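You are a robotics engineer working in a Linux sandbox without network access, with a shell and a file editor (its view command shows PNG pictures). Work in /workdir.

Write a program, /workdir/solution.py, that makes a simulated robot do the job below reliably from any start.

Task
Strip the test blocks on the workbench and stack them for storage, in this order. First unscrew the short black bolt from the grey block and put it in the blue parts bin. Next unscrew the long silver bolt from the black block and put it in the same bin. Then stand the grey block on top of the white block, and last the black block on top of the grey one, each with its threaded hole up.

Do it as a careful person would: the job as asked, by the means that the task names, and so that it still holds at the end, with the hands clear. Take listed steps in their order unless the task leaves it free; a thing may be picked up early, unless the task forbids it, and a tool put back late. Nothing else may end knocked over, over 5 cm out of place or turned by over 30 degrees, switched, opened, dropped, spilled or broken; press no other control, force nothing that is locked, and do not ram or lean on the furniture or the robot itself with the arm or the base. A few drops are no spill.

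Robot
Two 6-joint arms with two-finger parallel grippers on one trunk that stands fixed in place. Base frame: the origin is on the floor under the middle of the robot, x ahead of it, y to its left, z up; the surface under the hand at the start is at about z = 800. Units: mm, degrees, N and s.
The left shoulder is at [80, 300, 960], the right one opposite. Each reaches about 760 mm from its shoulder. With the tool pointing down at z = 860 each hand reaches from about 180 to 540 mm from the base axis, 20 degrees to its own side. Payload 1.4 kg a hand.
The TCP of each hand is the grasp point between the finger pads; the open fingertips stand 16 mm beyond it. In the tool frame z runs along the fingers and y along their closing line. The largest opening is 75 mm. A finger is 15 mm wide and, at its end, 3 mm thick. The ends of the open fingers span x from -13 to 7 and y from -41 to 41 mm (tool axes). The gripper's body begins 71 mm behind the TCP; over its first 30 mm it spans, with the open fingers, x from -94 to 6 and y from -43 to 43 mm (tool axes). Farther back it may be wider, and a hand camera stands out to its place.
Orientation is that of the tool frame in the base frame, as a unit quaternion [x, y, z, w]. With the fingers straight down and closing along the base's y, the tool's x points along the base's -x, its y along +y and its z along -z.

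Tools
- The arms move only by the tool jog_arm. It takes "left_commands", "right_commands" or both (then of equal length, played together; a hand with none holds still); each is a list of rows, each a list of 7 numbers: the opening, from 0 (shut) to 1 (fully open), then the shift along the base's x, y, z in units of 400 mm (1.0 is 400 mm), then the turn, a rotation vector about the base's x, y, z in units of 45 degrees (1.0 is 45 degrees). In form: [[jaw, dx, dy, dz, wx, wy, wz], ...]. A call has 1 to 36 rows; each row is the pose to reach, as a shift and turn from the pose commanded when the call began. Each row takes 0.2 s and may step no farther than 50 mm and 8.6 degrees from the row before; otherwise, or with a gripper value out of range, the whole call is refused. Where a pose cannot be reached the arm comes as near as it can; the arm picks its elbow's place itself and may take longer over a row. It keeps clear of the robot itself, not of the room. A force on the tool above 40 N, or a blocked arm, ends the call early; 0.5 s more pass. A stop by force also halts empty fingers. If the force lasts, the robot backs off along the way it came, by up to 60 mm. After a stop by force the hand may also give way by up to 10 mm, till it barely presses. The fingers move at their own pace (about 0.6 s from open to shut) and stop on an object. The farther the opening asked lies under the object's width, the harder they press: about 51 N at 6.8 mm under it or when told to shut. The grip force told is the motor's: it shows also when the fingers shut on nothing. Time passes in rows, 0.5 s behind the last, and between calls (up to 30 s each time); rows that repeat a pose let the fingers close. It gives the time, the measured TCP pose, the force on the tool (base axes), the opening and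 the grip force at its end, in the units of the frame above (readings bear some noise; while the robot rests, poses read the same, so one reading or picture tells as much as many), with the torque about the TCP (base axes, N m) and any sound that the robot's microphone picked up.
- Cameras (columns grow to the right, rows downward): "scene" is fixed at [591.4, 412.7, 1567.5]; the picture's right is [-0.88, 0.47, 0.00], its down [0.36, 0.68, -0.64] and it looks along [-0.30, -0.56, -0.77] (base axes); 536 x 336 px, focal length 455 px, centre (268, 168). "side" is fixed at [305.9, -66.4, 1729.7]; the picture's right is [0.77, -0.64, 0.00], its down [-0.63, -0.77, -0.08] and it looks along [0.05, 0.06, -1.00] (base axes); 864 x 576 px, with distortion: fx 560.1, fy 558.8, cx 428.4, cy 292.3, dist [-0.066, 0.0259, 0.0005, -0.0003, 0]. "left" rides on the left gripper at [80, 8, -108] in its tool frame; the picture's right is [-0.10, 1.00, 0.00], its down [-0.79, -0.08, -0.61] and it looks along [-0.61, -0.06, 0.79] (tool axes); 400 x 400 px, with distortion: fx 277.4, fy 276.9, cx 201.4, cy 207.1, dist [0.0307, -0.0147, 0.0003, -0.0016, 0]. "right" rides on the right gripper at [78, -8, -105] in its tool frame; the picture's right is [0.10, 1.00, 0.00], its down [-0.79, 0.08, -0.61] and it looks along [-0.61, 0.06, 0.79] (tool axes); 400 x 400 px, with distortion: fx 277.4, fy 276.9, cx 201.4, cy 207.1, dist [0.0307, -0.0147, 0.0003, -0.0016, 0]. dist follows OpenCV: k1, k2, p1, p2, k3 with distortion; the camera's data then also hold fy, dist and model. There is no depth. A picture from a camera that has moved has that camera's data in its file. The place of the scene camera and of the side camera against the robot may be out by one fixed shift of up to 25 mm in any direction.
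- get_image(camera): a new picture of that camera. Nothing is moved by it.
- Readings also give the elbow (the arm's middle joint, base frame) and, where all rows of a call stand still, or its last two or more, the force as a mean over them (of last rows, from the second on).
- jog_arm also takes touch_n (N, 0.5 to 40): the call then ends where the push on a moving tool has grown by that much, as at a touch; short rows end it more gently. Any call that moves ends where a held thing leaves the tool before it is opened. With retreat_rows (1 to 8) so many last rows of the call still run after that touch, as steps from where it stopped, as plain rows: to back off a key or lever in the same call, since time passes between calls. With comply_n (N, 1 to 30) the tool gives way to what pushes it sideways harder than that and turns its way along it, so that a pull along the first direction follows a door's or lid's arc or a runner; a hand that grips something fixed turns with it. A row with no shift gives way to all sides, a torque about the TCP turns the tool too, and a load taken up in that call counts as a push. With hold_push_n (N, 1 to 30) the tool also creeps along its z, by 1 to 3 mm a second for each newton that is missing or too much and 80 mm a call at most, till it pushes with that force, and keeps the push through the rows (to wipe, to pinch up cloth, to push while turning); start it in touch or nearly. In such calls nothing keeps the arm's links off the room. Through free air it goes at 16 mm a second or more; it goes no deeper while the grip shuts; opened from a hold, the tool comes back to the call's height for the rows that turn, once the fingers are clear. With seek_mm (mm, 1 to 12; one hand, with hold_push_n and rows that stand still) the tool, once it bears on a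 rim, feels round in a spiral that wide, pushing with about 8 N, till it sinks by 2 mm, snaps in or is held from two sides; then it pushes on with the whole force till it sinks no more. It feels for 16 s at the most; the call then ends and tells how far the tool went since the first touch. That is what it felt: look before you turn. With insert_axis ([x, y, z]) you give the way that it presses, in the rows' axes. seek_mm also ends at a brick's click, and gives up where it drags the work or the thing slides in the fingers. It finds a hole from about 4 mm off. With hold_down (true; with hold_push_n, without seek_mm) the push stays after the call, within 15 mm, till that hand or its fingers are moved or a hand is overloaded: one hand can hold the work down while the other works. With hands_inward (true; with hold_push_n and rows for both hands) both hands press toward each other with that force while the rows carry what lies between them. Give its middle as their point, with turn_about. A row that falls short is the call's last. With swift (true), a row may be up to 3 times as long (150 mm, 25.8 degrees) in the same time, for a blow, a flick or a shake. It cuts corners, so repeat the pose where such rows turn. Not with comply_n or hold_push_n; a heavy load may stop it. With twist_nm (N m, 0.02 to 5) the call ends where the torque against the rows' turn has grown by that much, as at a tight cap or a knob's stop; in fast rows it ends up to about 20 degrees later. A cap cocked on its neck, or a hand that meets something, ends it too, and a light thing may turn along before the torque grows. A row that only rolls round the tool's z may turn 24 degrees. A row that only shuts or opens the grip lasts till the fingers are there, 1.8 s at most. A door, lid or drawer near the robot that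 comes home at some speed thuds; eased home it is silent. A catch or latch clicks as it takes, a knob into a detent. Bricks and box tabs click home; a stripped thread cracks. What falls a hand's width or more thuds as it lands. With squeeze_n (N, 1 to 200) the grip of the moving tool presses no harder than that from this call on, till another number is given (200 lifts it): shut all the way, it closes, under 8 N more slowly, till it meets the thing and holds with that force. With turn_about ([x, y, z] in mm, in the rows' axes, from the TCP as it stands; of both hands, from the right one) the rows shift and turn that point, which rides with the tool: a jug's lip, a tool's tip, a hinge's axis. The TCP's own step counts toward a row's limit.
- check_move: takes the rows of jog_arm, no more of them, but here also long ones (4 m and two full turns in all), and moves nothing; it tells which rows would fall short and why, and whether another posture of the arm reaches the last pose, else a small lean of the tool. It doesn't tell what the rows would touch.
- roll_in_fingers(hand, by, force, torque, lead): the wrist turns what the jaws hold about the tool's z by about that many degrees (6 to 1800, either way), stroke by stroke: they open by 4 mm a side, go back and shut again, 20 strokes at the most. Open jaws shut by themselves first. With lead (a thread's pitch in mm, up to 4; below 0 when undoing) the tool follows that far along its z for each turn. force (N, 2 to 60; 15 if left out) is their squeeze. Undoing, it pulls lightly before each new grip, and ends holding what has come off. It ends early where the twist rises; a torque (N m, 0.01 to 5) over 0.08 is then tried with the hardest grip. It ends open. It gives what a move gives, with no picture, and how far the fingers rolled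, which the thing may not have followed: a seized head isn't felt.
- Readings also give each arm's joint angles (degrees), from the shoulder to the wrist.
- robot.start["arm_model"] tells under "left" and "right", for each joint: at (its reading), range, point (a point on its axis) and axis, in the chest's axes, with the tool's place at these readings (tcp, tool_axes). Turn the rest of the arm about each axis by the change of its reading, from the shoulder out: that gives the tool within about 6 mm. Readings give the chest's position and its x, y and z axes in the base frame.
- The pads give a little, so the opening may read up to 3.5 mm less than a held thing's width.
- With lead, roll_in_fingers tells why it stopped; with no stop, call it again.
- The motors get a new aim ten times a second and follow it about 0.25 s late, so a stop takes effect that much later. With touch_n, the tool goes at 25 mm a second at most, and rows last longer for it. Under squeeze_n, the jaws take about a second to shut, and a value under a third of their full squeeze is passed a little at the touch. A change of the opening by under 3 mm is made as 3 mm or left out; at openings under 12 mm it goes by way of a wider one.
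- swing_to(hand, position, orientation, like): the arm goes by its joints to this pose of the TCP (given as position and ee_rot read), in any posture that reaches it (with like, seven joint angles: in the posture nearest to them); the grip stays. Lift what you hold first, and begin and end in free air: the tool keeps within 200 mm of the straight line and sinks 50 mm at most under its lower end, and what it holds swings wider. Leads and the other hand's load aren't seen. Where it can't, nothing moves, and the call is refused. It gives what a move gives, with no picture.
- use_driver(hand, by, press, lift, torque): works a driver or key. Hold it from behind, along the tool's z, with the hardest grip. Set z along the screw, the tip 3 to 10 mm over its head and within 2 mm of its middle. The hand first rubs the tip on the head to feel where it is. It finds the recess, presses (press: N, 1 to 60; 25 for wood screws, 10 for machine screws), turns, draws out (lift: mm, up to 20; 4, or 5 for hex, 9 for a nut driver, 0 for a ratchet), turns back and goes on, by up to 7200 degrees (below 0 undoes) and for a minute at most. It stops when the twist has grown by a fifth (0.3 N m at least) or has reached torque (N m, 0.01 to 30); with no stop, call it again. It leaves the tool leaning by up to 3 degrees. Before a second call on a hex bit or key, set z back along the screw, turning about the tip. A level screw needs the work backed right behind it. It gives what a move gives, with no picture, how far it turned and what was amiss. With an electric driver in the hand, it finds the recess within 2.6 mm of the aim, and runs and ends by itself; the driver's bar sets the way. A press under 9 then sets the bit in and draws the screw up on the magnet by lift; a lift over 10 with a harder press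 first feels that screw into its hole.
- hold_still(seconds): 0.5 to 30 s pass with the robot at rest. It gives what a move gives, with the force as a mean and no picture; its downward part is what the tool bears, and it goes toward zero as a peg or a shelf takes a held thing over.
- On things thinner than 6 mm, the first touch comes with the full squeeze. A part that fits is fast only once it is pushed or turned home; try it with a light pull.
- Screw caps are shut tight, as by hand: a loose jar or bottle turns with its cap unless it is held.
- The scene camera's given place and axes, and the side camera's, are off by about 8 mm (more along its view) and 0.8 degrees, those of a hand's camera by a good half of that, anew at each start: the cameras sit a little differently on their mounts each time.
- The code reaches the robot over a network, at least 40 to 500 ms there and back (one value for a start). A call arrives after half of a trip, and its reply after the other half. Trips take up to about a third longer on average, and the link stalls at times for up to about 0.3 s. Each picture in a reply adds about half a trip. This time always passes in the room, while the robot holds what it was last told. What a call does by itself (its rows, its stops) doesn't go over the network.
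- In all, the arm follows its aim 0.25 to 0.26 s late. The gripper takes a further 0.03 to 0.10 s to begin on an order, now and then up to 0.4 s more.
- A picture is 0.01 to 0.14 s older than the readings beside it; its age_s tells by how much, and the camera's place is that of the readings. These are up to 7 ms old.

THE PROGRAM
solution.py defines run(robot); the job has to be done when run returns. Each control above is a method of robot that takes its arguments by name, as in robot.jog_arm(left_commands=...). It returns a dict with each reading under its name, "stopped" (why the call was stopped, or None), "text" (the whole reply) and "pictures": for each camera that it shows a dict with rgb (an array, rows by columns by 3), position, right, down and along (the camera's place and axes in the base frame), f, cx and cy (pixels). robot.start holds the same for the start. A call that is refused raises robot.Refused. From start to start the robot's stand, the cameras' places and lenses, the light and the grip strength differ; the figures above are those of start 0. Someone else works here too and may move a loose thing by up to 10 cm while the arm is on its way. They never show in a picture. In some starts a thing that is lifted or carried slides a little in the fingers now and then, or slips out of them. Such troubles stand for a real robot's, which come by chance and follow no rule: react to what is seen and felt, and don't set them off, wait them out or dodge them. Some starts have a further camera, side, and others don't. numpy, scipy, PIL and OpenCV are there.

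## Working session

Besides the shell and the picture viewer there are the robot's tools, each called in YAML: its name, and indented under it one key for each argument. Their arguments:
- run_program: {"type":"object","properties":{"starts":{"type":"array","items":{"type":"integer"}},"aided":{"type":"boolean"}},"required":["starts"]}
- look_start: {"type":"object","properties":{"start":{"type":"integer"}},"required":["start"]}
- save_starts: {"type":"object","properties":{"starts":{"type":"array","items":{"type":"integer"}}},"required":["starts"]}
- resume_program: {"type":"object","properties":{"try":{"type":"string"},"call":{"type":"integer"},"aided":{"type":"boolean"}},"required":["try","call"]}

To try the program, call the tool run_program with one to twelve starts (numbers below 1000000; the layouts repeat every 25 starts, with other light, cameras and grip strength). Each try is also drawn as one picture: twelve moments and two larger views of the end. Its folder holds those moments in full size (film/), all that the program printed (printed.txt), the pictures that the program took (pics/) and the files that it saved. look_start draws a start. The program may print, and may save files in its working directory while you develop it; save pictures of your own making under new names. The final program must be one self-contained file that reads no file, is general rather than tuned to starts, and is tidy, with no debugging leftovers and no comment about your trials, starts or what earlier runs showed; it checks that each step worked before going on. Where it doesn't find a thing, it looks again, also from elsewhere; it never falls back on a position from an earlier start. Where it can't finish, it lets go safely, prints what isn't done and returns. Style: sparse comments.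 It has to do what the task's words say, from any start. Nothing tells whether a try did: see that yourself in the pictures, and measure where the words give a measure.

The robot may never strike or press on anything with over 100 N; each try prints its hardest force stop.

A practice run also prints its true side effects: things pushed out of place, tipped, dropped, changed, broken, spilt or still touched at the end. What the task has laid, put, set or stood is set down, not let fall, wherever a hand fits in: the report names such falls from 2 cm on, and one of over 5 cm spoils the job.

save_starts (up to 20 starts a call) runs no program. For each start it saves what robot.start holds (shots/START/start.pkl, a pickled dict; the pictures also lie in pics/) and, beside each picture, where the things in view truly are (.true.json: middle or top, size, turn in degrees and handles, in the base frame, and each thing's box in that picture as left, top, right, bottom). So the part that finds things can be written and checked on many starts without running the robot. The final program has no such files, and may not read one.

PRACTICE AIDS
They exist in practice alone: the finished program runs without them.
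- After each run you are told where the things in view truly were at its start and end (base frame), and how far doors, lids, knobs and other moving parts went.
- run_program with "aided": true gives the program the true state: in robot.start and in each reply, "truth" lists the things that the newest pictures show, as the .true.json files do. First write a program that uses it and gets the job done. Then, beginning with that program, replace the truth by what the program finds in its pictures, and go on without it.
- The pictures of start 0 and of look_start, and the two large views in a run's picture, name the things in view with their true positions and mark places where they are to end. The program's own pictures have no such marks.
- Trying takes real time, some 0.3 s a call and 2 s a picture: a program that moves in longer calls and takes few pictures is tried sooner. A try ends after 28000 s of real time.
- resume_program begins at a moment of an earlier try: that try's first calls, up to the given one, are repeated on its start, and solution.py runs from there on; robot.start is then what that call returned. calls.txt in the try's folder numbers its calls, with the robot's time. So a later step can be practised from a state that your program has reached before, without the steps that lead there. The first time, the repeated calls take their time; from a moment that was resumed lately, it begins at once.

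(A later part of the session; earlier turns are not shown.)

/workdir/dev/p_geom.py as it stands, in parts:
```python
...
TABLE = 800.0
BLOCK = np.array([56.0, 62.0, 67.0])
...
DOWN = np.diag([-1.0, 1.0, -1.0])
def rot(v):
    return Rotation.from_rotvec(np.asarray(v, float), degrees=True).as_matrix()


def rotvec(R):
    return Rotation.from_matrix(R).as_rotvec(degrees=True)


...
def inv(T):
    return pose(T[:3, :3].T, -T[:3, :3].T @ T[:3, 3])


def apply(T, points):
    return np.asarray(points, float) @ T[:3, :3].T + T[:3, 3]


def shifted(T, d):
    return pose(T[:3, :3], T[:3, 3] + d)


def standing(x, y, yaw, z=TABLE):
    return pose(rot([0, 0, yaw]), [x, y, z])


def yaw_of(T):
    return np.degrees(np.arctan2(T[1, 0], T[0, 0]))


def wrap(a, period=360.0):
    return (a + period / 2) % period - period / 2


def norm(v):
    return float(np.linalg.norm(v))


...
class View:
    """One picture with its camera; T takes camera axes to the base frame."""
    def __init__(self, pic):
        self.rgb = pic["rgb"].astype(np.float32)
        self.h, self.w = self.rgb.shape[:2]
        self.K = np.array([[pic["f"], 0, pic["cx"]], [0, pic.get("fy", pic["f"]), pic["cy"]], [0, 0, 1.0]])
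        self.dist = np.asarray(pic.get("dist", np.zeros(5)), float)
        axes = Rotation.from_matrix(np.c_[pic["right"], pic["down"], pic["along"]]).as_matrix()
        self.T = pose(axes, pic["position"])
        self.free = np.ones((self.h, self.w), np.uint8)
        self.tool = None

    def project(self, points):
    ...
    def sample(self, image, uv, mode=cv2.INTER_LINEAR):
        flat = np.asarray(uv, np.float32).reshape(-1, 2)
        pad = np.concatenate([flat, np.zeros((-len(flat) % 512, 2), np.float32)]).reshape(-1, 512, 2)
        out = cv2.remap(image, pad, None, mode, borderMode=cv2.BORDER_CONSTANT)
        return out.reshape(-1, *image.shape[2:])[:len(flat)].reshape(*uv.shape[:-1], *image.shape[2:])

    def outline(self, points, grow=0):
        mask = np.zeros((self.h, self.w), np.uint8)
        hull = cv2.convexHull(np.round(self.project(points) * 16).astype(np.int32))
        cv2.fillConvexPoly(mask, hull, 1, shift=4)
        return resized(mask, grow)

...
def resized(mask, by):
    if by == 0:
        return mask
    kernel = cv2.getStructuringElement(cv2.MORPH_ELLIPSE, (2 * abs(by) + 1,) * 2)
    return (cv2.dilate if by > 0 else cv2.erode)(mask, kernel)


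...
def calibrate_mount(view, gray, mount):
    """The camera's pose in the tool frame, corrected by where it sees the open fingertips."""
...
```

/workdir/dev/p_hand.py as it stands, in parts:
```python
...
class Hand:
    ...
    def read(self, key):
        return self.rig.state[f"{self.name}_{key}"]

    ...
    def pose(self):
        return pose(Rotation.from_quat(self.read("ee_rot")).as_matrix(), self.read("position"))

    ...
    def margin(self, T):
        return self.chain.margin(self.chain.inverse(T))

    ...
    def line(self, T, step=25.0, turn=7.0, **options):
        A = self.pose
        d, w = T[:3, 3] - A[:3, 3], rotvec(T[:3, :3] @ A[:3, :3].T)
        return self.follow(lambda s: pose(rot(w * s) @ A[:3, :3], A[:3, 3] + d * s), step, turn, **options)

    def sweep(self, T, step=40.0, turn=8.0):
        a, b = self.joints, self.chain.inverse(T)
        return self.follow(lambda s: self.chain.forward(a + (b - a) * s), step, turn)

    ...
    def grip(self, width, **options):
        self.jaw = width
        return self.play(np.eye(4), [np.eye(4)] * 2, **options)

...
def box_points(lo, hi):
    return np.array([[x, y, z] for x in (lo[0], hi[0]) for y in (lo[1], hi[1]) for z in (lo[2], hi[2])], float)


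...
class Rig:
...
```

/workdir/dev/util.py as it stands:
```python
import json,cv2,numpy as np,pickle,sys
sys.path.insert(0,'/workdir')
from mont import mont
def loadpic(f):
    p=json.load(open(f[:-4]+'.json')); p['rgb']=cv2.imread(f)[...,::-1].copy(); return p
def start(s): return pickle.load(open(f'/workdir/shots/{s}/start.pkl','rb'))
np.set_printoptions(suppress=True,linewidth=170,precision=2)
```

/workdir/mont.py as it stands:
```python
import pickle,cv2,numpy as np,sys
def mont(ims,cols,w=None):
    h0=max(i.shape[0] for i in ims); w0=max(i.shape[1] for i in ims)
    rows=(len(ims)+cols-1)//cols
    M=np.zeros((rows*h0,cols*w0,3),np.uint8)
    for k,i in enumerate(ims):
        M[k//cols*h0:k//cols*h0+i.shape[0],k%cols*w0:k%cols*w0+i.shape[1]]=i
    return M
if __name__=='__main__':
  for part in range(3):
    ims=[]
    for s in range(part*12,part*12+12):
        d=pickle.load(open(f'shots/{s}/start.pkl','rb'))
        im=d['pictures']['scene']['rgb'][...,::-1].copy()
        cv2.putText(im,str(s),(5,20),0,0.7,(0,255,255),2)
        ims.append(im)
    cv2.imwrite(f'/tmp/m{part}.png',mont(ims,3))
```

```bash
cd /workdir; cat > solution.py <<'E'
import sys,pickle; sys.path.insert(0,'/workdir/dev')
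from p_hand import *
def tp(p,yaw,tilt): return pose(rot([0,0,yaw])@rot([0,-tilt,0])@DOWN,p)
def run(robot):
    rig=Rig(robot); L,R=rig.hands; log=[]
    truth=robot.start['truth']
    bl=sorted([t['centre'] for t in truth if t['name']=='test block'],key=lambda c:c[1])
    def look(h,tag):
        v=h.look(); log.append((tag,h.name,v,h.opening,h.joints)); return v
    for h in rig.hands:
        s=h.sign
        g=[look(h,'cal').rgb.mean(2)]
        h.line(shifted(h.pose,[-40,0,90]))
        h.sweep(tp((280,s*350,1050),0,10)); v=look(h,'cal'); g.append(v.rgb.mean(2))
        m=calibrate_mount(View(robot.start['pictures'][h.name]),np.maximum(*g),h.nominal)
        if m is None: print('nocal')
        else: h.mount=m
        h.sweep(tp((300,s*160,1070),-s*25,22)); look(h,'survey')
        h.grip(0); look(h,'survey'); h.grip(75)
        for b in ([bl[1],bl[2]] if s>0 else [bl[0],bl[1]]):
            d=np.array(b[:2])-h.chain.points[0][:2]; az=np.degrees(np.arctan2(d[1],d[0])); u=np.r_[d/norm(d),0]
            h.sweep(tp(np.r_[b[:2],1000]-60*u,az,20)); look(h,'hover')
            h.sweep(tp(np.r_[b[:2],935]-20*u,az,15)); look(h,'hover')
            T=tp(np.r_[b[:2],925],-s*90,0)
            if h.margin(T)>3: h.sweep(T); look(h,'hover')
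            h.sweep(tp(np.r_[b[:2],1000]-60*u,az,20))
        h.sweep(tp((280,s*400,1050),0,10))
    pickle.dump((truth,log),open('log.pkl','wb'))
E
```

```text
(no output)
```

run_program:
  starts: [0,1,2,11,17,18]
  aided: true

```text
start 0: the program ran to its end; ended at 52 s after 46 calls; force stops 0; side effects: none; picture: runs/004_start0/film.png
truly, at the start (base frame, mm): test block middle [380.0, 0.0, 834.0], turned -90.0 degrees; short bolt middle [372.0, -18.0, 870.0], turned -90.0 degrees; parts bin middle [539.0, -100.0, 838.0], turned -90.0 degrees; test block middle [380.0, -200.0, 834.0], turned -90.0 degrees; long bolt middle [372.0, -218.0, 880.0], turned -90.0 degrees; test block middle [500.0, 120.0, 834.0], turned -90.0 degrees; dowel pin middle [522.0, -679.0, 831.0], turned -90.0 degrees; dowel pin middle [522.0, -707.0, 831.0], turned -90.0 degrees
truly, at the end (base frame, mm): test block middle [380.0, 0.0, 834.0], turned -90.0 degrees; short bolt middle [372.0, -18.0, 870.0], turned -90.0 degrees; parts bin middle [539.0, -100.0, 838.0], turned -90.0 degrees; test block middle [380.0, -200.0, 834.0], turned -90.0 degrees; long bolt middle [372.0, -218.0, 880.0], turned -90.0 degrees; test block middle [500.0, 120.0, 834.0], turned -90.0 degrees; dowel pin middle [522.0, -679.0, 831.0], turned -90.0 degrees; dowel pin middle [522.0, -707.0, 831.0], turned -90.0 degrees
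truly, parts that move: vise release button slides from 0 (shut) to 6 (open) mm: -0 at the start, -0 to -0 on the way, -0 at the end; vise jaw slides from 0 (shut) to 97 (open) mm: 61.6 at the start, 61.6 to 61.6 on the way, 61.6 at the end

start 1: the program ran to its end; ended at 45 s after 42 calls; force stops 0; side effects: none; picture: runs/004_start1/film.png
truly, at the start (base frame, mm): test block middle [430.0, 0.0, 834.0], turned -90.0 degrees; short bolt middle [422.0, -18.0, 870.0], turned -90.0 degrees; parts bin middle [589.0, -100.0, 838.0], turned -90.0 degrees; test block middle [430.0, -200.0, 834.0], turned -90.0 degrees; long bolt middle [422.0, -218.0, 880.0], turned -90.0 degrees; test block middle [550.0, 120.0, 834.0], turned -90.0 degrees; dowel pin middle [572.0, -679.0, 831.0], turned -90.0 degrees
truly, at the end (base frame, mm): test block middle [430.0, 0.0, 834.0], turned -90.0 degrees; short bolt middle [422.0, -18.0, 870.0], turned -90.0 degrees; parts bin middle [589.0, -100.0, 838.0], turned -90.0 degrees; test block middle [430.0, -200.0, 834.0], turned -90.0 degrees; long bolt middle [422.0, -218.0, 880.0], turned -90.0 degrees; test block middle [550.0, 120.0, 834.0], turned -90.0 degrees
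truly, parts that move: vise release button slides from 0 (shut) to 6 (open) mm: -0 at the start, -0 to -0 on the way, -0 at the end; vise jaw slides from 0 (shut) to 97 (open) mm: 61.6 at the start, 61.6 to 61.6 on the way, 61.6 at the end
nocal

start 2: the program ran to its end; ended at 53 s after 44 calls; force stops 0; side effects: none; picture: runs/004_start2/film.png
truly, at the start (base frame, mm): test block middle [430.0, 50.0, 834.0], turned -90.0 degrees; short bolt middle [422.0, 32.0, 870.0], turned -90.0 degrees; parts bin middle [589.0, -50.0, 838.0], turned -90.0 degrees; test block middle [430.0, -150.0, 834.0], turned -90.0 degrees; long bolt middle [422.0, -168.0, 880.0], turned -90.0 degrees; test block middle [550.0, 170.0, 834.0], turned -90.0 degrees; dowel pin middle [572.0, -629.0, 831.0], turned -90.0 degrees; dowel pin middle [572.0, -657.0, 831.0], turned -90.0 degrees; dowel pin middle [572.0, -685.0, 831.0], turned -90.0 degrees; pin rack middle [572.0, -685.0, 811.0], turned -90.0 degrees
truly, at the end (base frame, mm): test block middle [430.0, 50.0, 834.0], turned -90.0 degrees; short bolt middle [422.0, 32.0, 870.0], turned -90.0 degrees; parts bin middle [589.0, -50.0, 838.0], turned -90.0 degrees; test block middle [430.0, -150.0, 834.0], turned -90.0 degrees; long bolt middle [422.0, -168.0, 880.0], turned -90.0 degrees; test block middle [550.0, 170.0, 834.0], turned -90.0 degrees; dowel pin middle [572.0, -629.0, 831.0], turned -90.0 degrees; dowel pin middle [572.0, -657.0, 831.0], turned -90.0 degrees
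truly, parts that move: vise release button slides from 0 (shut) to 6 (open) mm: -0 at the start, -0 to -0 on the way, -0 at the end; vise jaw slides from 0 (shut) to 97 (open) mm: 61.6 at the start, 61.6 to 61.6 on the way, 61.6 at the end

start 11: the program ran to its end; ended at 57 s after 44 calls; force stops 0; side effects: none; picture: runs/004_start11/film.png
truly, at the start (base frame, mm): test block middle [430.0, 50.0, 834.0], turned -90.0 degrees; short bolt middle [422.0, 32.0, 870.0], turned -90.0 degrees; parts bin middle [589.0, -50.0, 838.0], turned -90.0 degrees; test block middle [430.0, -150.0, 834.0], turned -90.0 degrees; long bolt middle [422.0, -168.0, 880.0], turned -90.0 degrees; test block middle [550.0, 170.0, 834.0], turned -90.0 degrees; dowel pin middle [572.0, -629.0, 831.0], turned -90.0 degrees; pin rack middle [572.0, -685.0, 811.0], turned -90.0 degrees
truly, at the end (base frame, mm): test block middle [430.0, 50.0, 834.0], turned -90.0 degrees; short bolt middle [422.0, 32.0, 870.0], turned -90.0 degrees; parts bin middle [589.0, -50.0, 838.0], turned -90.0 degrees; test block middle [430.0, -150.0, 834.0], turned -90.0 degrees; long bolt middle [422.0, -168.0, 880.0], turned -90.0 degrees; test block middle [550.0, 170.0, 834.0], turned -90.0 degrees; dowel pin middle [572.0, -629.0, 831.0], turned -90.0 degrees; dowel pin middle [572.0, -657.0, 831.0], turned -90.0 degrees
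truly, parts that move: vise release button slides from 0 (shut) to 6 (open) mm: -0 at the start, -0 to -0 on the way, -0 at the end; vise jaw slides from 0 (shut) to 97 (open) mm: 61.6 at the start, 61.6 to 61.6 on the way, 61.6 at the end

start 17: the program ran to its end; ended at 59 s after 44 calls; force stops 0; side effects: none; picture: runs/004_start17/film.png
truly, at the start (base frame, mm): test block middle [430.0, 50.0, 834.0], turned -90.0 degrees; short bolt middle [422.0, 32.0, 870.0], turned -90.0 degrees; parts bin middle [589.0, -50.0, 838.0], turned -90.0 degrees; test block middle [430.0, -150.0, 834.0], turned -90.0 degrees; long bolt middle [422.0, -168.0, 880.0], turned -90.0 degrees; test block middle [550.0, 170.0, 834.0], turned -90.0 degrees; dowel pin middle [572.0, -629.0, 831.0], turned -90.0 degrees; dowel pin middle [572.0, -657.0, 831.0], turned -90.0 degrees; dowel pin middle [572.0, -685.0, 831.0], turned -90.0 degrees; pin rack middle [572.0, -685.0, 811.0], turned -90.0 degrees
truly, at the end (base frame, mm): test block middle [430.0, 50.0, 834.0], turned -90.0 degrees; short bolt middle [422.0, 32.0, 870.0], turned -90.0 degrees; parts bin middle [589.0, -50.0, 838.0], turned -90.0 degrees; test block middle [430.0, -150.0, 834.0], turned -90.0 degrees; long bolt middle [422.0, -168.0, 880.0], turned -90.0 degrees; test block middle [550.0, 170.0, 834.0], turned -90.0 degrees; dowel pin middle [572.0, -629.0, 831.0], turned -90.0 degrees; dowel pin middle [572.0, -657.0, 831.0], turned -90.0 degrees
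truly, parts that move: vise release button slides from 0 (shut) to 6 (open) mm: -0 at the start, -0 to -0 on the way, -0 at the end; vise jaw slides from 0 (shut) to 97 (open) mm: 61.6 at the start, 61.6 to 61.6 on the way, 61.6 at the end

start 18: the program ran to its end; ended at 52 s after 44 calls; force stops 0; side effects: none; picture: runs/004_start18/film.png
truly, at the start (base frame, mm): test block middle [430.0, 50.0, 834.0], turned -90.0 degrees; short bolt middle [422.0, 32.0, 870.0], turned -90.0 degrees; parts bin middle [589.0, -50.0, 838.0], turned -90.0 degrees; test block middle [430.0, -150.0, 834.0], turned -90.0 degrees; long bolt middle [422.0, -168.0, 880.0], turned -90.0 degrees; test block middle [550.0, 170.0, 834.0], turned -90.0 degrees; pin rack middle [572.0, -685.0, 811.0], turned -90.0 degrees
truly, at the end (base frame, mm): test block middle [430.0, 50.0, 834.0], turned -90.0 degrees; short bolt middle [422.0, 32.0, 870.0], turned -90.0 degrees; parts bin middle [589.0, -50.0, 838.0], turned -90.0 degrees; test block middle [430.0, -150.0, 834.0], turned -90.0 degrees; long bolt middle [422.0, -168.0, 880.0], turned -90.0 degrees; test block middle [550.0, 170.0, 834.0], turned -90.0 degrees; dowel pin middle [572.0, -629.0, 831.0], turned -90.0 degrees; dowel pin middle [572.0, -657.0, 831.0], turned -90.0 degrees
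truly, parts that move: vise release button slides from 0 (shut) to 6 (open) mm: -0 at the start, -0 to -0 on the way, -0 at the end; vise jaw slides from 0 (shut) to 97 (open) mm: 61.6 at the start, 61.6 to 61.6 on the way, 61.6 at the end
```

```bash
cd /workdir/dev; cat >> util.py <<'E'
from p_hand import box_points,apply,standing,BLOCK
def drawbox(im,v,T,col=(0,255,0),k=1,size=BLOCK):
    P=apply(T,box_points([-size[0]/2,-size[1]/2,0],[size[0]/2,size[1]/2,size[2]])); uv=(v.project(P)+.5)*k-.5
    for i in range(8):
        for b in(1,2,4):
            if not i&b: cv2.line(im,tuple(np.round(uv[i]*16).astype(int).tolist()),tuple(np.round(uv[i|b]*16).astype(int).tolist()),col,1,cv2.LINE_AA,4)
def bgr(v,k=1,mask=False):
    im=np.clip(v.rgb[...,::-1],0,255).astype('u1').copy()
    if mask: im[...,2][v.free==0]=np.minimum(255,im[...,2][v.free==0].astype(int)+50)
    return cv2.resize(im,None,fx=k,fy=k,interpolation=cv2.INTER_CUBIC)
E
cat > t3.py <<'E'
from p_hand import *
from util import *
ims=[]
for s,idx in((0,(2,3,4,6,9,13)),(17,(2,5,7,8,12,15))):
    truth,log=pickle.load(open(f'../runs/004_start{s}/log.pkl','rb'))
    for i in idx:
        tag,h,v,op,q=log[i]; im=bgr(v,mask=True)
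        for t in truth:
            if t['name']=='test block': drawbox(im,v,standing(*t['centre'][:2],0))
        cv2.putText(im,f'{s} {i} {h}',(5,20),0,.6,(0,255,255),1); ims.append(im)
cv2.imwrite('/tmp/a.png',mont(ims,4))
E
python3 t3.py
```

```text
(no output)
```

View /tmp/a.png

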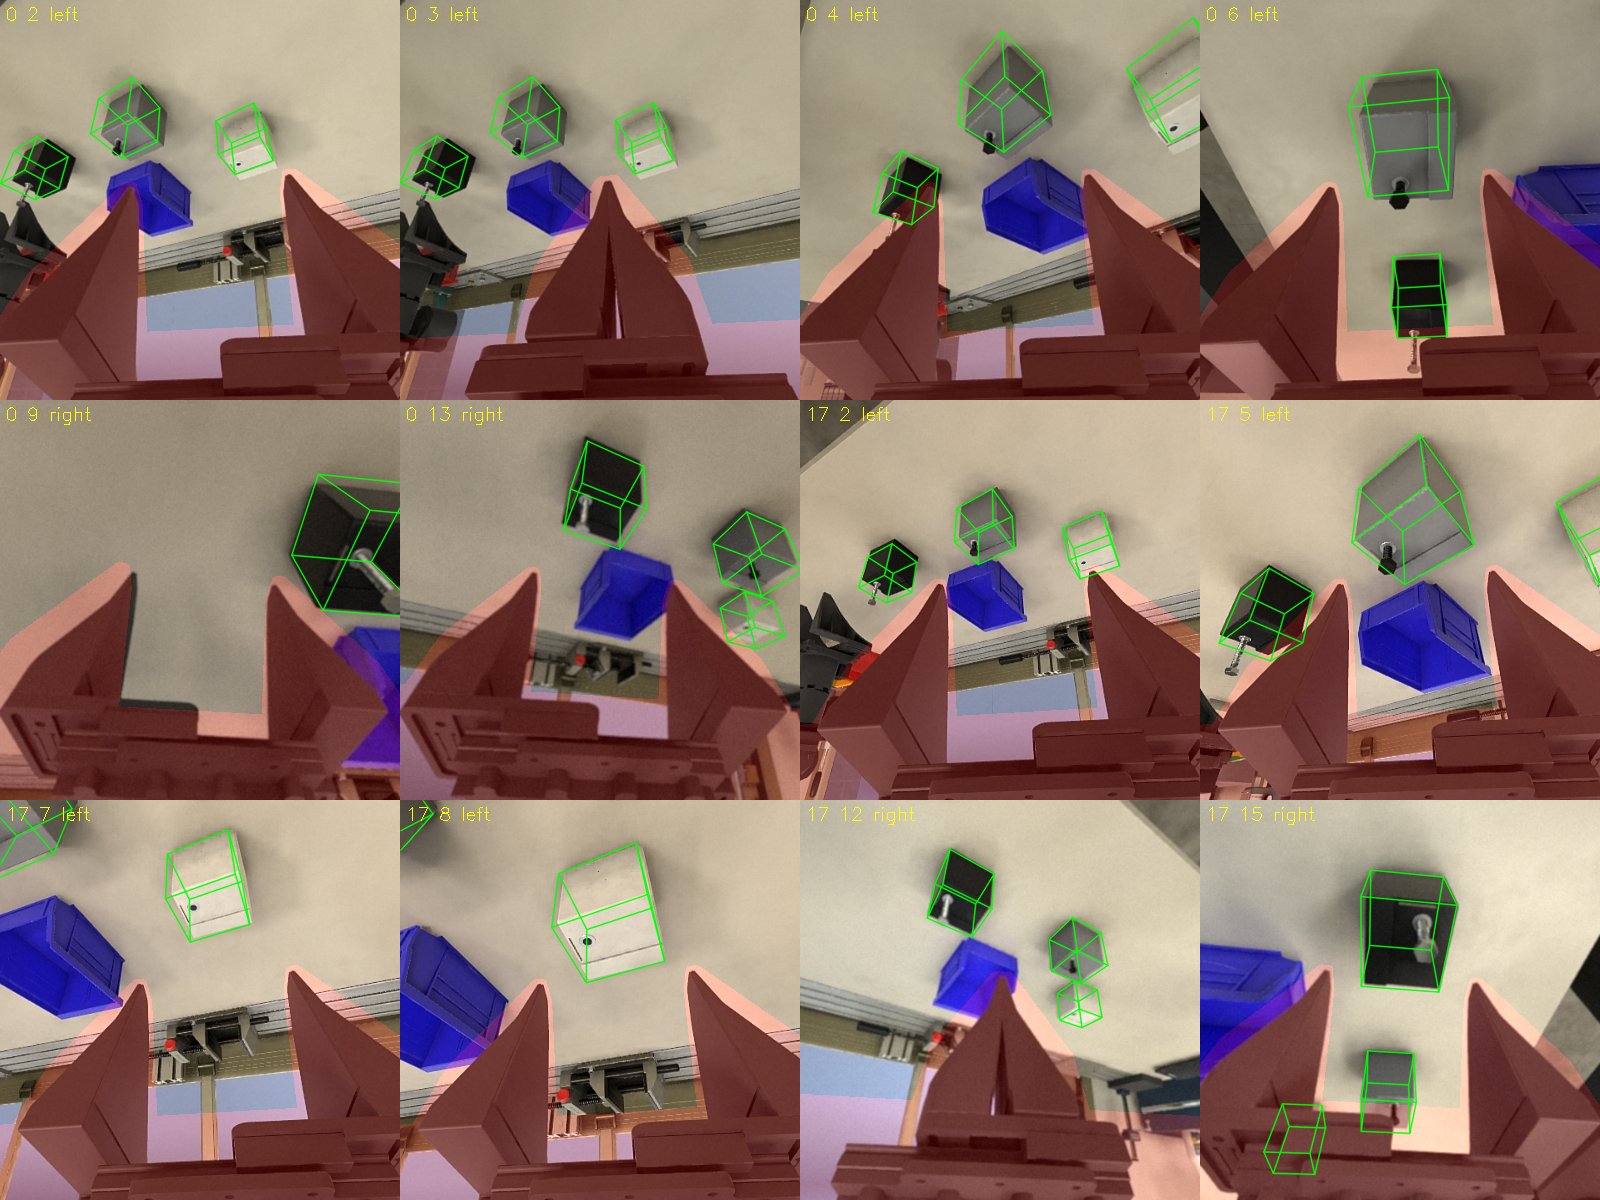

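```bash
cd /workdir/dev; cat > p_see.py <<'E'
from p_hand import *

CORNERS = box_points([-0.5, -0.5, 0], [0.5, 0.5, 1])
EDGES = [(i, i | b, [(k, (i >> (2 - k)) & 1) for k in range(3) if 4 >> k != b])
         for i in range(8) for b in (1, 2, 4) if not i & b]
TONES = {"black": (0.0, 0.43), "grey": (0.43, 0.92), "white": (0.92, 3.0)}


def block_points(T, grow=0.0):
    return apply(T, CORNERS * (BLOCK + 2 * grow) - [0, 0, grow])


def faces_seen(eye, size):
    """For an eye in the block's frame: seen[..., axis, side]."""
    return np.stack([eye < CORNERS[0] * size, eye > CORNERS[7] * size], -1)


def toned(view):
    if not hasattr(view, "tone"):
        level = max(np.median(view.rgb[view.free > 0]), 20.0)
        view.tone = cv2.GaussianBlur(np.log(view.rgb / level + 0.25), (0, 0), 0.7)
    return view.tone


def edge_field(view, bins=12):
    """How clearly an edge of each direction runs near each pixel, from 0 to 1."""
    if not hasattr(view, "field"):
        sharp = cv2.GaussianBlur(toned(view), (0, 0), 0.8) - cv2.GaussianBlur(toned(view), (0, 0), 4.0)
        gx, gy = cv2.Sobel(sharp, cv2.CV_32F, 1, 0) / 8, cv2.Sobel(sharp, cv2.CV_32F, 0, 1) / 8
        xx, xy, yy = (cv2.GaussianBlur((a * b).mean(2), (0, 0), 1.0) for a, b in ((gx, gx), (gx, gy), (gy, gy)))
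        noise = np.sqrt(np.median((xx + yy)[view.free > 0]))
        layers = []
        for a in np.arange(bins) * np.pi / bins:
            c, s = np.cos(a), np.sin(a)
            across, along = s * s * xx - 2 * c * s * xy + c * c * yy, c * c * xx + 2 * c * s * xy + s * s * yy
            r = np.maximum(np.sqrt(np.abs(across)) - 2.0 * np.sqrt(np.abs(along)), 0)
            layers.append(cv2.GaussianBlur((r / (r + 2 * noise)).astype(np.float32), (0, 0), 1.2))
        view.field = np.stack(layers, -1)
    return view.field


def search_blocks(view, centre, reach, z=TABLE, count=10):
    """Upright block poses near centre whose outline lies on the picture's edges, best first."""
    field, eye = edge_field(view), view.T[:3, 3]
    size = np.array([BLOCK[:2].mean(), BLOCK[:2].mean(), BLOCK[2]])
    step = float(np.clip(2.5 * (eye[2] - z) / view.K[0, 0], 3.0, 5.0))
    gx, gy = np.meshgrid(*(np.arange(c - r, c + r + 1, step) for c, r in zip(centre[:2], np.broadcast_to(reach, 2))))
    spots = np.stack([gx, gy, np.full_like(gx, z)], -1).reshape(-1, 3)
    live = np.nonzero(view.sample(resized(view.free, 12), view.project(spots + [0, 0, 40]), cv2.INTER_NEAREST))[0]
    best, best_yaw = np.zeros(len(spots)), np.zeros(len(spots))
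    along = (np.arange(5)[:, None] + 0.5) / 5
    for yaw in np.arange(0, 90, 7.5) if len(live) else []:
        R = rot([0, 0, yaw])
        uv = view.project(spots[live, None] + (CORNERS * size) @ R.T)
        seen = faces_seen((eye - spots[live]) @ R, size)
        total, shown, full = np.zeros((3, len(live)))
        for a, b, (f, g) in EDGES:
            faces = seen[:, f[0], f[1]].astype(int) + seen[:, g[0], g[1]]
            d = uv[:, b] - uv[:, a]
            weight = np.array([0, 1, 0.5])[faces] * np.hypot(*d.T)
            k = np.round(np.arctan2(d[:, 1], d[:, 0]) / np.pi * field.shape[2]).astype(int) % field.shape[2]
            p = np.round(uv[:, None, a] + along * d[:, None]).astype(int)
            u, v = np.clip(p[..., 0], 0, view.w - 1), np.clip(p[..., 1], 0, view.h - 1)
            free = view.free[v, u] * (u == p[..., 0]) * (v == p[..., 1])
            total += weight * (field[v, u, k[:, None]] * free).mean(1)
            shown += weight * free.mean(1)
            full += weight
        score = total / (0.7 * shown + 0.3 * full + 1e-6)
        better = score > best[live]
        best[live[better]], best_yaw[live[better]] = score[better], yaw
    grid = best.reshape(gx.shape)
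    peaks = np.nonzero(((grid == ndimage.maximum_filter(grid, int(20 / step) | 1)) & (grid > 0.15)).ravel())[0]
    return [standing(*spots[i, :2], best_yaw[i], z) for i in peaks[np.argsort(-best[peaks])][:count]]


def measure_edges(view, T, reach):
    """For pieces of the block's visible edges: 3D middle, picture normal, matched place and strength."""
    seen = faces_seen(apply(inv(T), view.T[:3, 3]), BLOCK)
    corners, points, kinds = CORNERS * BLOCK, [], []
    for a, b, (f, g) in EDGES:
        faces = int(seen[f]) + int(seen[g])
        if faces and norm(np.diff(view.project(apply(T, corners[[a, b]])), axis=0)) > 10:
            t = np.linspace(0.08, 0.92, 28).reshape(4, 7, 1)
            points.append(corners[a] + t * (corners[b] - corners[a]))
            kinds += [faces] * 4
    points, kinds = np.concatenate(points), np.array(kinds)
    uv = view.project(apply(T, points))
    d = uv[:, -1] - uv[:, 0]
    length = np.linalg.norm(d, axis=1) + 1e-6
    normal = np.c_[-d[:, 1], d[:, 0]] / length[:, None]
    offsets = np.arange(-reach - 4, reach + 4.01, 0.5)
    grid = uv[:, :, None] + offsets[:, None] * normal[:, None, None]
    near = np.abs(offsets) <= min(reach, 3) + 1
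    free = view.sample(view.free, grid[:, :, near], cv2.INTER_NEAREST).min(2).astype(np.float32)
    profile = (view.sample(toned(view), grid) * free[..., None, None]).sum(1) / (free.sum(1)[:, None, None] + 1e-6)
    slope = (profile[:, 2:] - profile[:, :-2])
    slope = slope - 0.8 * ndimage.median_filter(slope, (1, 17, 1), mode="nearest")
    strength = np.sqrt((slope ** 2).mean(2))
    offsets = offsets[1:-1]
    peak = (strength == ndimage.maximum_filter1d(strength, 3, axis=1)) & (np.abs(offsets) <= reach)
    liking = peak * strength / (strength + 0.03) * np.exp(-0.5 * (offsets / (1.2 * reach)) ** 2)
    i, rows = np.clip(liking.argmax(1), 1, len(offsets) - 2), np.arange(len(points))
    lo, mid, hi = strength[rows, i - 1], strength[rows, i], strength[rows, i + 1]
    shift = offsets[i] + np.clip(0.25 * (hi - lo) / np.maximum(2 * mid - lo - hi, 1e-9), -0.5, 0.5)
    clear = mid ** 2 / (mid ** 2 + 0.012 ** 2) * (liking.max(1) > 0)
    weight = np.where(kinds == 1, 1.0, 0.4) * np.sqrt(length)
    return points[:, 3], normal, uv[:, 3] + shift[:, None] * normal, clear, weight * (free.sum(1) >= 4), weight


def fit_block(view, T, level=None, reaches=(6, 4, 2.5, 2), loose=(3.5, 12.0)):
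    """Refine a block's pose on its edges; level is the pose whose tilt and height it is drawn to."""
    level = T if level is None else level
    middle = np.array([0, 0, BLOCK[2] / 2])
    for reach in reaches:
        points, normal, target, clear, weight, whole = measure_edges(view, T, reach)
        trust = clear * weight / whole.mean()

        def moved(x):
            R = cv2.Rodrigues(np.radians(x[3:]))[0] @ T[:3, :3]
            return pose(R, apply(T, middle) + x[:3] - R @ middle)

        def misfit(x):
            M = moved(x)
            return np.r_[((view.project(apply(M, points)) - target) * normal).sum(1),
                         np.degrees(M[:3, 2] @ level[:3, :2]) / loose[0], (M[2, 3] - level[2, 3]) / loose[1]]

        r0 = misfit(np.zeros(6))
        J = np.stack([(misfit(0.05 * e) - r0) / 0.05 for e in np.eye(6)], 1)
        x = np.zeros(6)
        for scale in np.geomspace(reach, max(0.5, reach / 5), 6):
            w = np.r_[trust / (1 + ((r0 + J @ x)[:-3] / scale) ** 2) / 0.6 ** 2, np.ones(3)]
            H = J.T @ (w[:, None] * J) + 1e-3 * np.eye(6)
            x = -np.linalg.solve(H, J.T @ (w * r0))
        r, T = (r0 + J @ x), moved(x)
    match = (clear * weight * np.exp(-0.5 * (r[:-3] / 0.8) ** 2)).sum()
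    score = match / (0.75 * weight.sum() + 0.25 * whole.sum()) - 0.01 * (r[-3:] ** 2).sum()
    return Sighting(T, score, weight.sum() / whole.sum(), np.sqrt(np.diag(np.linalg.inv(H))))


class Sighting:
    def __init__(self, T, score, shown, spread):
        self.T, self.score, self.shown, self.spread = T, score, shown, spread
        self.tone = None


def block_tone(view, T):
    """Brightness of the block's top against the bench around it; None if it isn't plain and colourless."""
    top = view.outline(apply(T, CORNERS[1::2] * BLOCK), -1) & view.free
    body = view.outline(block_points(T))
    size = int(np.sqrt(body.sum()) / 2) + 3
    ring = resized(body, size) & (1 - resized(body, 2)) & view.free & (1 - blue_mask(view))
    if top.sum() < 30 or ring.sum() < 30 or (blue_mask(view) & body).sum() > 0.3 * body.sum():
        return None
    gray = view.rgb.mean(2)
    colour = np.median(view.rgb[top > 0], 0)
    if np.ptp(colour) > 0.4 * colour.max() + 12:
        return None
    return float(np.median(gray[top > 0]) / np.percentile(gray[ring > 0], 65))


def blue_mask(view):
    if not hasattr(view, "blue"):
        r, g, b = cv2.split(cv2.GaussianBlur(view.rgb, (0, 0), 0.8))
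        view.blue = ((b > 1.55 * g + 8) & (b > 1.4 * r + 8)).astype(np.uint8)
    return view.blue


def sight_blocks(view, centre, reach, z=TABLE, count=8):
    found = []
    for guess in search_blocks(view, centre, reach, z, count):
        fits = [fit_block(view, guess @ standing(0, 0, turn, 0)) for turn in (0, 90)]
        best = max(fits, key=lambda s: s.score)
        best.rival = min(s.score for s in fits)
        if best.score > 0.3:
            best.tone = block_tone(view, best.T)
            if best.tone is not None:
                found.append(best)
    found.sort(key=lambda s: -s.score)
    return [s for i, s in enumerate(found) if all(norm(s.T[:2, 3] - o.T[:2, 3]) > 45 for o in found[:i])]
E
cat > t4.py <<'E'
from p_see import *
from util import *
import time
ims=[]; rows=[]
for s in (0,1,2,11,17,18):
    truth,log=pickle.load(open(f'../runs/004_start{s}/log.pkl','rb'))
    bl=sorted([t['centre'] for t in truth if t['name']=='test block'],key=lambda c:c[1])
    t0=time.time()
    for i,(tag,h,v,op,q) in enumerate(log):
        if tag=='cal': continue
        f=sight_blocks(v,(480,0),(240,380))
        im=bgr(v)
        for x in f:
            e=[norm(x.T[:2,3]-b[:2]) for b in bl]; k=int(np.argmin(e))
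            ok=e[k]<35
            rows.append([s,i,k if ok else -1,x.score,x.rival,x.shown,x.tone,*(x.T[:2,3]-bl[k][:2]),x.T[2,3]-800,*rotvec(rot([0,0,-yaw_of(x.T)+wrap(yaw_of(x.T),180)])@x.T[:3,:3])[:0],*np.degrees(x.T[:2,2]),wrap(yaw_of(x.T),180),*x.spread])
            drawbox(im,v,x.T,(0,255,0) if ok else (0,0,255))
        ims.append(im)
    print(s,(time.time()-t0)/len(log))
rows=np.array(rows); np.save('/tmp/rows.npy',rows)
for k in(-1,0,1,2):
    r=rows[rows[:,2]==k]; print(k,len(r),'score',np.percentile(r[:,3],[0,10,50,90,100]),'tone',np.percentile(r[:,6],[0,10,50,90,100]),'wrong yaw',(np.abs(r[:,12])>20).sum())
print(rows[(rows[:,0]==0)&(rows[:,2]>=0)][:,1:13])
E
python3 t4.py
```

```text
0 0.9363495927107962
1 0.9471385478973389
2 0.8627410464816623
11 0.9249709314770169
17 0.819367938571506
18 0.8377089897791544
-1 107 score [0.3  0.31 0.38 0.5  0.84] tone [0.11 0.58 1.01 1.18 1.96] wrong yaw 67
0 56 score [0.42 0.77 0.85 0.89 0.96] tone [0.12 0.15 0.18 0.2  0.48] wrong yaw 1
1 70 score [0.49 0.65 0.78 0.84 0.88] tone [0.53 0.6  0.65 0.71 0.8 ] wrong yaw 5
2 37 score [0.54 0.55 0.66 0.8  0.88] tone [1.07 1.08 1.13 1.19 1.23] wrong yaw 3
[[  2.     0.     0.86   0.61   1.     0.16  19.13  -7.89 -16.09  -2.62  -0.42   0.1 ]
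 [  2.     1.     0.82   0.6    1.     0.72  17.34   0.64  -7.2   -2.86  -0.29  -0.14]
 [  2.     2.     0.64   0.55   1.     1.16  20.79   3.84   1.69  -5.29  -1.4   -0.12]
 [  3.     0.     0.86   0.7    1.     0.15  19.34  -8.04 -15.89  -2.68  -0.26   0.13]
 [  3.     1.     0.83   0.61   1.     0.71  17.36   0.75  -6.93  -2.94  -0.26  -0.13]
 [  3.     2.     0.66   0.56   1.     1.16  21.01   3.89   1.64  -5.45  -1.4    0.12]
 [  4.     0.     0.8    0.75   0.61   0.16  15.59 -18.31 -10.    -2.96   0.31  -0.26]
 [  4.     1.     0.8    0.6    1.     0.71  13.14  -5.31  -0.01  -3.11   0.08  -0.19]
 [  4.     2.     0.65   0.59   0.55   1.16  17.54  -4.08   6.52  -5.52  -0.16  -0.13]
 [  5.     1.     0.78   0.49   1.     0.72   8.78  -6.51   0.24  -1.84  -0.92  -0.31]
 [  5.     0.     0.42   0.42   0.37   0.48   6.11  -3.74   0.07  -4.66  -0.66 -81.75]
 [  6.     0.     0.86   0.81   0.7    0.17   1.6  -13.79  -3.57  -2.18   1.86  -1.65]
 [  6.     1.     0.79   0.58   1.     0.65   7.21  -5.81  -1.07  -2.85  -0.21  -0.79]
 [  7.     2.     0.79   0.48   1.     1.21  12.11   4.3   -0.38  -3.75  -1.64  -0.21]
 [  7.     1.     0.57   0.56   0.37   0.77   3.01  10.59   2.26  -1.21   1.12  89.2 ]
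 [  8.     2.     0.8    0.39   1.     1.23   8.59   1.73  -1.39  -3.44  -1.8   -0.24]
 [ 11.     0.     0.87   0.71   0.84   0.18   4.27  -6.97 -14.76  -0.28   0.68  -0.28]
 [ 11.     1.     0.84   0.53   1.     0.63   4.04  -1.68 -15.66  -0.43  -1.19   0.07]
 [ 12.     0.     0.86   0.56   0.85   0.18   4.23  -6.36 -14.9   -0.54   0.73  -0.22]
 [ 12.     1.     0.84   0.51   1.     0.63   3.6   -1.32 -15.51  -0.29  -1.01   0.46]
 [ 13.     1.     0.78   0.56   1.     0.64   4.23   3.34 -14.99  -0.13  -1.37  -0.  ]
 [ 13.     0.     0.77   0.6    1.     0.18   3.01  -3.4  -12.67  -0.3    0.11  -0.56]
 [ 14.     1.     0.71   0.48   0.65   0.61   2.64   1.91  -9.83   0.7   -1.7    0.05]
 [ 14.     0.     0.69   0.66   1.     0.18   2.8   -1.07 -10.95   0.4   -1.59   0.76]
 [ 15.     0.     0.86   0.59   1.     0.13  -3.43  -1.85 -10.05   1.72   0.23  -0.06]
 [ 16.     1.     0.74   0.54   1.     0.63   3.38  -4.06 -10.8    0.13   0.75   0.3 ]
 [ 17.     1.     0.77   0.44   1.     0.59   1.87  -3.59  -7.     1.74   1.75  -0.26]
 [ 18.     1.     0.59   0.47   1.     0.53  -0.22  -4.11  -6.14   0.61   1.4   -0.05]]
```

```bash
cd /workdir/dev; cat > t5.py <<'E'
from p_see import *
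from util import *
rows=np.load('/tmp/rows.npy')
def crop(v,T,k=4,w=400):
    im=bgr(v,k); raw=im.copy(); drawbox(im,v,T,k=k); im=cv2.addWeighted(im,.45,raw,.55,0)
    c=(v.project(apply(T,[0,0,33]))*k).astype(int); im=cv2.copyMakeBorder(im,w,w,w,w,0)
    return im[c[1]+w//2:c[1]+w//2+w,c[0]+w//2:c[0]+w//2+w].copy()
if __name__=='__main__':
  ims=[]
  bad=rows[rows[:,2]<0]; bad=bad[np.argsort(-bad[:,3])][:8]
  for r in list(bad)+[x for x in rows if x[0]==0 and x[2]==2 and x[1] in(2,7)]+[x for x in rows if x[0]==17 and x[2]in(1,2) and x[1] in(4,7)][:2]:
    truth,log=pickle.load(open(f'../runs/004_start{int(r[0])}/log.pkl','rb')); v=log[int(r[1])][2]
    x=min(sight_blocks(v,(480,0),(240,380)),key=lambda x:abs(x.score-r[3]))
    im=crop(v,x.T,k=3 if r[2]<0 else 4); cv2.putText(im,f'{r[0]:.0f} {r[1]:.0f} s{x.score:.2f} sh{x.shown:.2f} t{x.tone:.2f} {x.T[:3,3].round()}',(5,20),0,.5,(0,255,255),1); ims.append(im)
  cv2.imwrite('/tmp/a.png',mont(ims,4))
E
python3 t5.py
```

```text
(no output)
```

View /tmp/a.png

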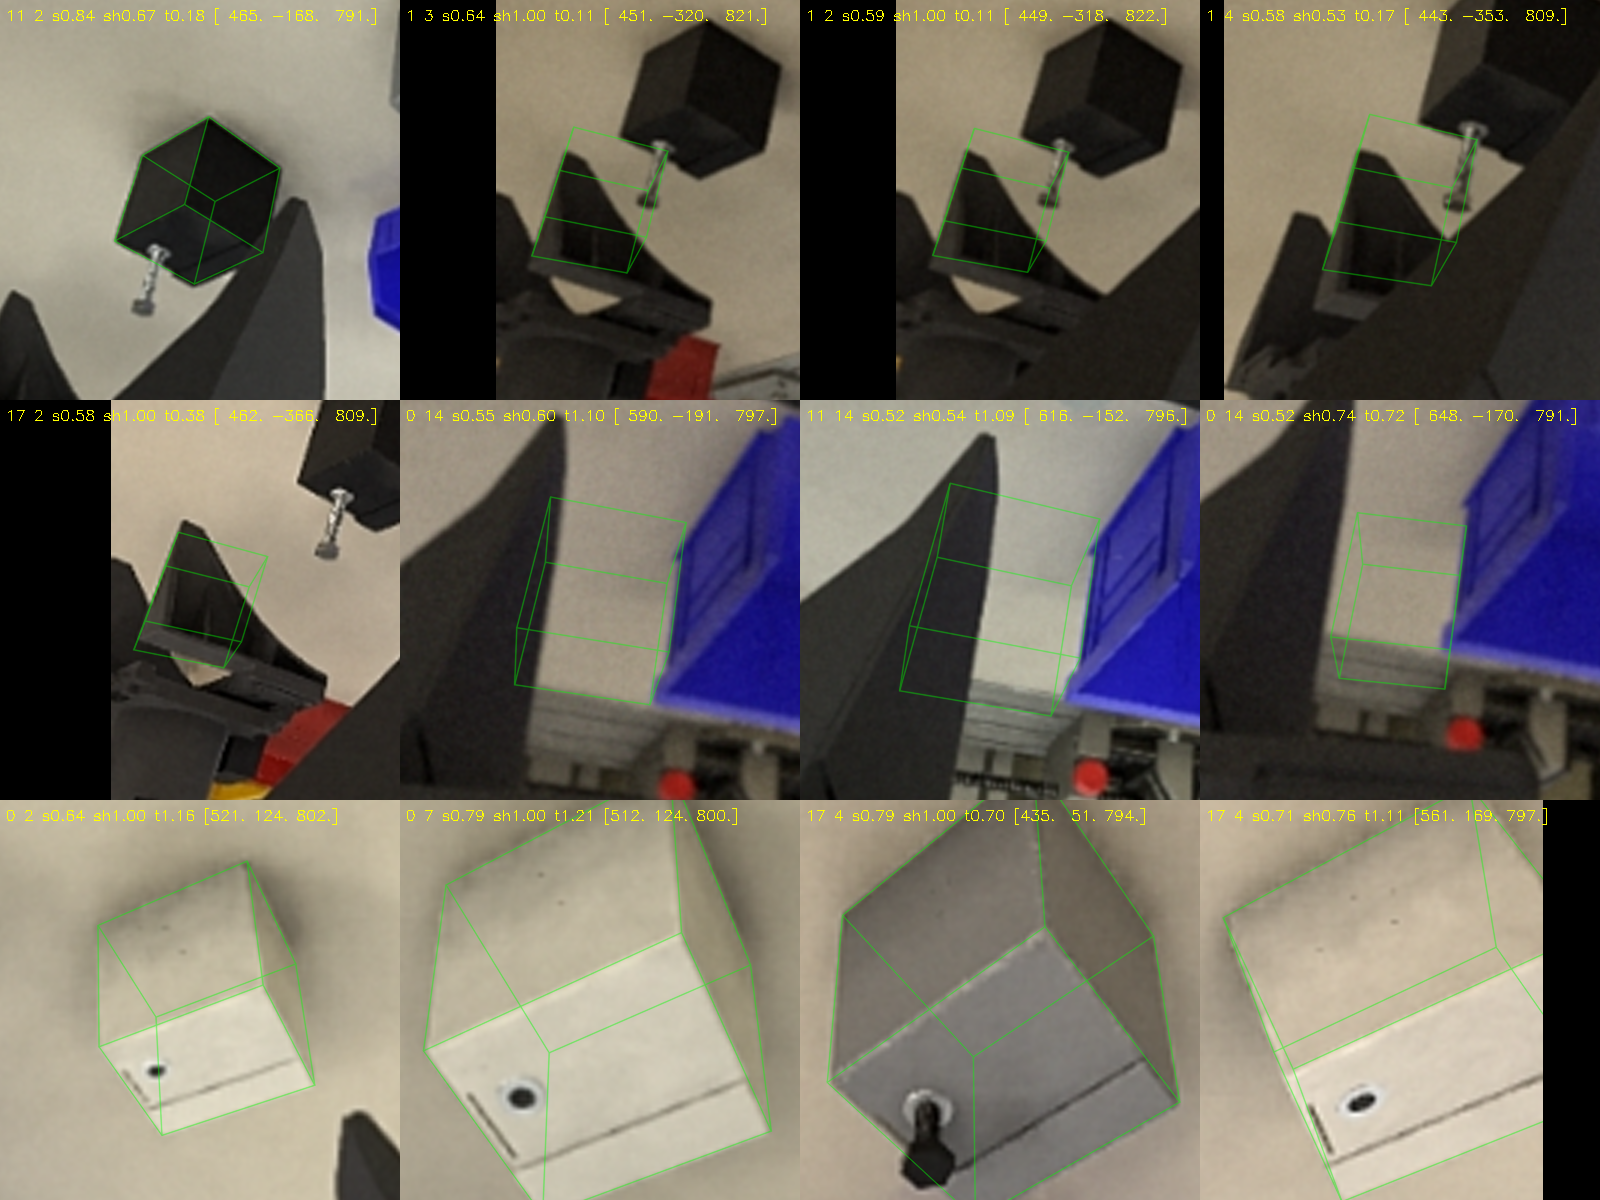

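```bash
cd /workdir/dev; python3 - <<'E'
s=open('p_see.py').read()
a=s.index("    profile = (view.sample(toned"); b=s.index("    clear = mid ** 2")
s=s[:a]+'''    profile = (view.sample(view.smooth, grid) * free[..., None, None]).sum(1) / (free.sum(1)[:, None, None] + 1e-6)
    strength, exact = steepness(np.log(profile + 0.25)), steepness(profile ** GAMMA)
    offsets, rows = offsets[1:-1], np.arange(len(points))
    peak = (strength == ndimage.maximum_filter1d(strength, 3, axis=1)) & (np.abs(offsets) <= reach)
    liking = peak * strength / (strength + 0.03) * np.exp(-0.5 * (offsets / (1.2 * reach)) ** 2)
    i = np.clip(liking.argmax(1), 3, len(offsets) - 4)
    step = strength[rows, i]
    i = i - 2 + exact[rows[:, None], i[:, None] + np.arange(-2, 3)].argmax(1)
    lo, mid, hi = exact[rows, i - 1], exact[rows, i], exact[rows, i + 1]
    shift = offsets[i] + np.clip(0.25 * (hi - lo) / np.maximum(2 * mid - lo - hi, 1e-9), -0.5, 0.5)
'''+s[b:].replace("clear = mid ** 2 / (mid ** 2 +","clear = step ** 2 / (step ** 2 +")
s=s.replace('''def measure_edges(''','''GAMMA = 1.0


def steepness(profile):
    slope = profile[:, 2:] - profile[:, :-2]
    slope = slope - 0.8 * ndimage.median_filter(slope, (1, 17, 1), mode="nearest")
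    return np.sqrt((slope ** 2).mean(2))


def measure_edges(''')
s=s.replace('''def toned(view):
    if not hasattr(view, "tone"):
        level = max(np.median(view.rgb[view.free > 0]), 20.0)
        view.tone = cv2.GaussianBlur(np.log(view.rgb / level + 0.25), (0, 0), 0.7)
    return view.tone


''','')
s=s.replace('''        sharp = cv2.GaussianBlur(toned(view), (0, 0), 0.8) - cv2.GaussianBlur(toned(view), (0, 0), 4.0)''','''        tone = np.log(view.smooth + 0.25)
        sharp = cv2.GaussianBlur(tone, (0, 0), 0.8) - cv2.GaussianBlur(tone, (0, 0), 4.0)''')
open('p_see.py','w').write(s)
s=open('p_geom.py').read()
s=s.replace('''        self.h, self.w = self''','''        self.smooth = cv2.GaussianBlur(self.rgb / max(np.percentile(self.rgb, 70), 20.0), (0, 0), 0.7).astype(np.float32)
        self.h, self.w = self''')
open('p_geom.py','w').write(s)
E
cat > t6.py <<'E'
import p_see
from p_see import *
from util import *
data=[]
for s in (0,1,2,11,17,18):
    truth,log=pickle.load(open(f'../runs/004_start{s}/log.pkl','rb'))
    bl=sorted([t['centre'] for t in truth if t['name']=='test block'],key=lambda c:c[1])
    for i,(tag,h,v,op,q) in enumerate(log):
        if tag=='cal': continue
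        v.smooth=cv2.GaussianBlur(v.rgb / max(np.percentile(v.rgb, 70), 20.0), (0, 0), 0.7).astype('f4')
        got={}
        for k,b in enumerate(bl):
            f=[x for x in sight_blocks(v,b,42,count=2) if x.score>0.55 and x.shown>0.75 and abs(wrap(yaw_of(x.T),180))<10]
            if f: got[k]=f[0].T
        if len(got)>1: data.append((s,i,v,bl,got))
print(len(data))
pickle.dump(data,open('/tmp/data.pkl','wb'))
E
cat > t7.py <<'E'
import p_see
from p_see import *
from util import *
data=pickle.load(open('/tmp/data.pkl','rb'))
for g in (0.5,1.0,1.5,2.2):
    p_see.GAMMA=g; out={0:[],1:[],2:[]}; tl={0:[],1:[],2:[]}; sc={0:[],1:[],2:[]}
    for s,i,v,bl,got in data:
        fit={k:fit_block(v,T,standing(0,0,0)) for k,T in got.items()}
        M={k:measure_edges(v,f.T,2) for k,f in fit.items()}
        W=lambda x:pose(rot(x[3:]),x[:3]+np.array([450,0,830])-rot(x[3:])@[450,0,830])
        def res(x):
            return np.concatenate([((v.project(apply(W(x)@standing(*bl[k][:2],round(yaw_of(fit[k].T)/180)*180),m[0]))-m[2])*m[1]).sum(1)*np.sqrt(m[3]*m[4]/m[5].mean()) for k,m in M.items()])
        x=least_squares(res,np.zeros(6)).x
        x=least_squares(res,x,loss='cauchy',f_scale=.5).x
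        for k,f in fit.items():
            Tt=W(x)@standing(*bl[k][:2],0); e=v.T[:3,3]
            out[k].append(100*(norm(apply(f.T,[0,0,33])-e)/norm(apply(Tt,[0,0,33])-e)-1)); sc[k].append(f.score)
            tl[k].append(np.degrees((f.T[:3,2]-Tt[:3,2])@np.c_[v.T[:3,1]*[1,1,0]/norm(v.T[:2,1]),v.T[:3,0]]))
    for k in out: print(g,k,len(out[k]),'range err %',np.round([np.mean(out[k]),np.std(out[k])],2),'tilt',np.mean(tl[k],0),np.std(tl[k],0),'score',np.mean(sc[k]).round(3))
E
python3 t6.py; python3 t7.py
```

```text
42
0.5 0 32 range err % [1.75 1.71] tilt [0.06 0.69] [0.73 0.67] score 0.848
0.5 1 42 range err % [0.87 0.82] tilt [-0.11 -0.28] [0.82 0.59] score 0.797
0.5 2 25 range err % [1.28 0.88] tilt [-0.92  0.23] [2.5  1.47] score 0.621
1.0 0 32 range err % [1.12 1.23] tilt [-0.03  0.43] [0.62 0.6 ] score 0.858
1.0 1 42 range err % [0.79 0.77] tilt [-0.17 -0.42] [0.76 0.61] score 0.8
1.0 2 25 range err % [1.35 0.85] tilt [-0.86  0.23] [2.48 1.49] score 0.622
1.5 0 32 range err % [0.62 0.96] tilt [-0.16  0.19] [0.55 0.52] score 0.862
1.5 1 42 range err % [0.67 0.73] tilt [-0.25 -0.49] [0.74 0.6 ] score 0.804
1.5 2 25 range err % [1.41 0.83] tilt [-0.86  0.22] [2.45 1.55] score 0.623
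2.2 0 32 range err % [0.15 0.72] tilt [-0.32 -0.02] [0.5  0.52] score 0.861
2.2 1 42 range err % [0.52 0.67] tilt [-0.34 -0.55] [0.69 0.6 ] score 0.805
2.2 2 25 range err % [1.47 0.81] tilt [-0.91  0.25] [2.42 1.56] score 0.624
```

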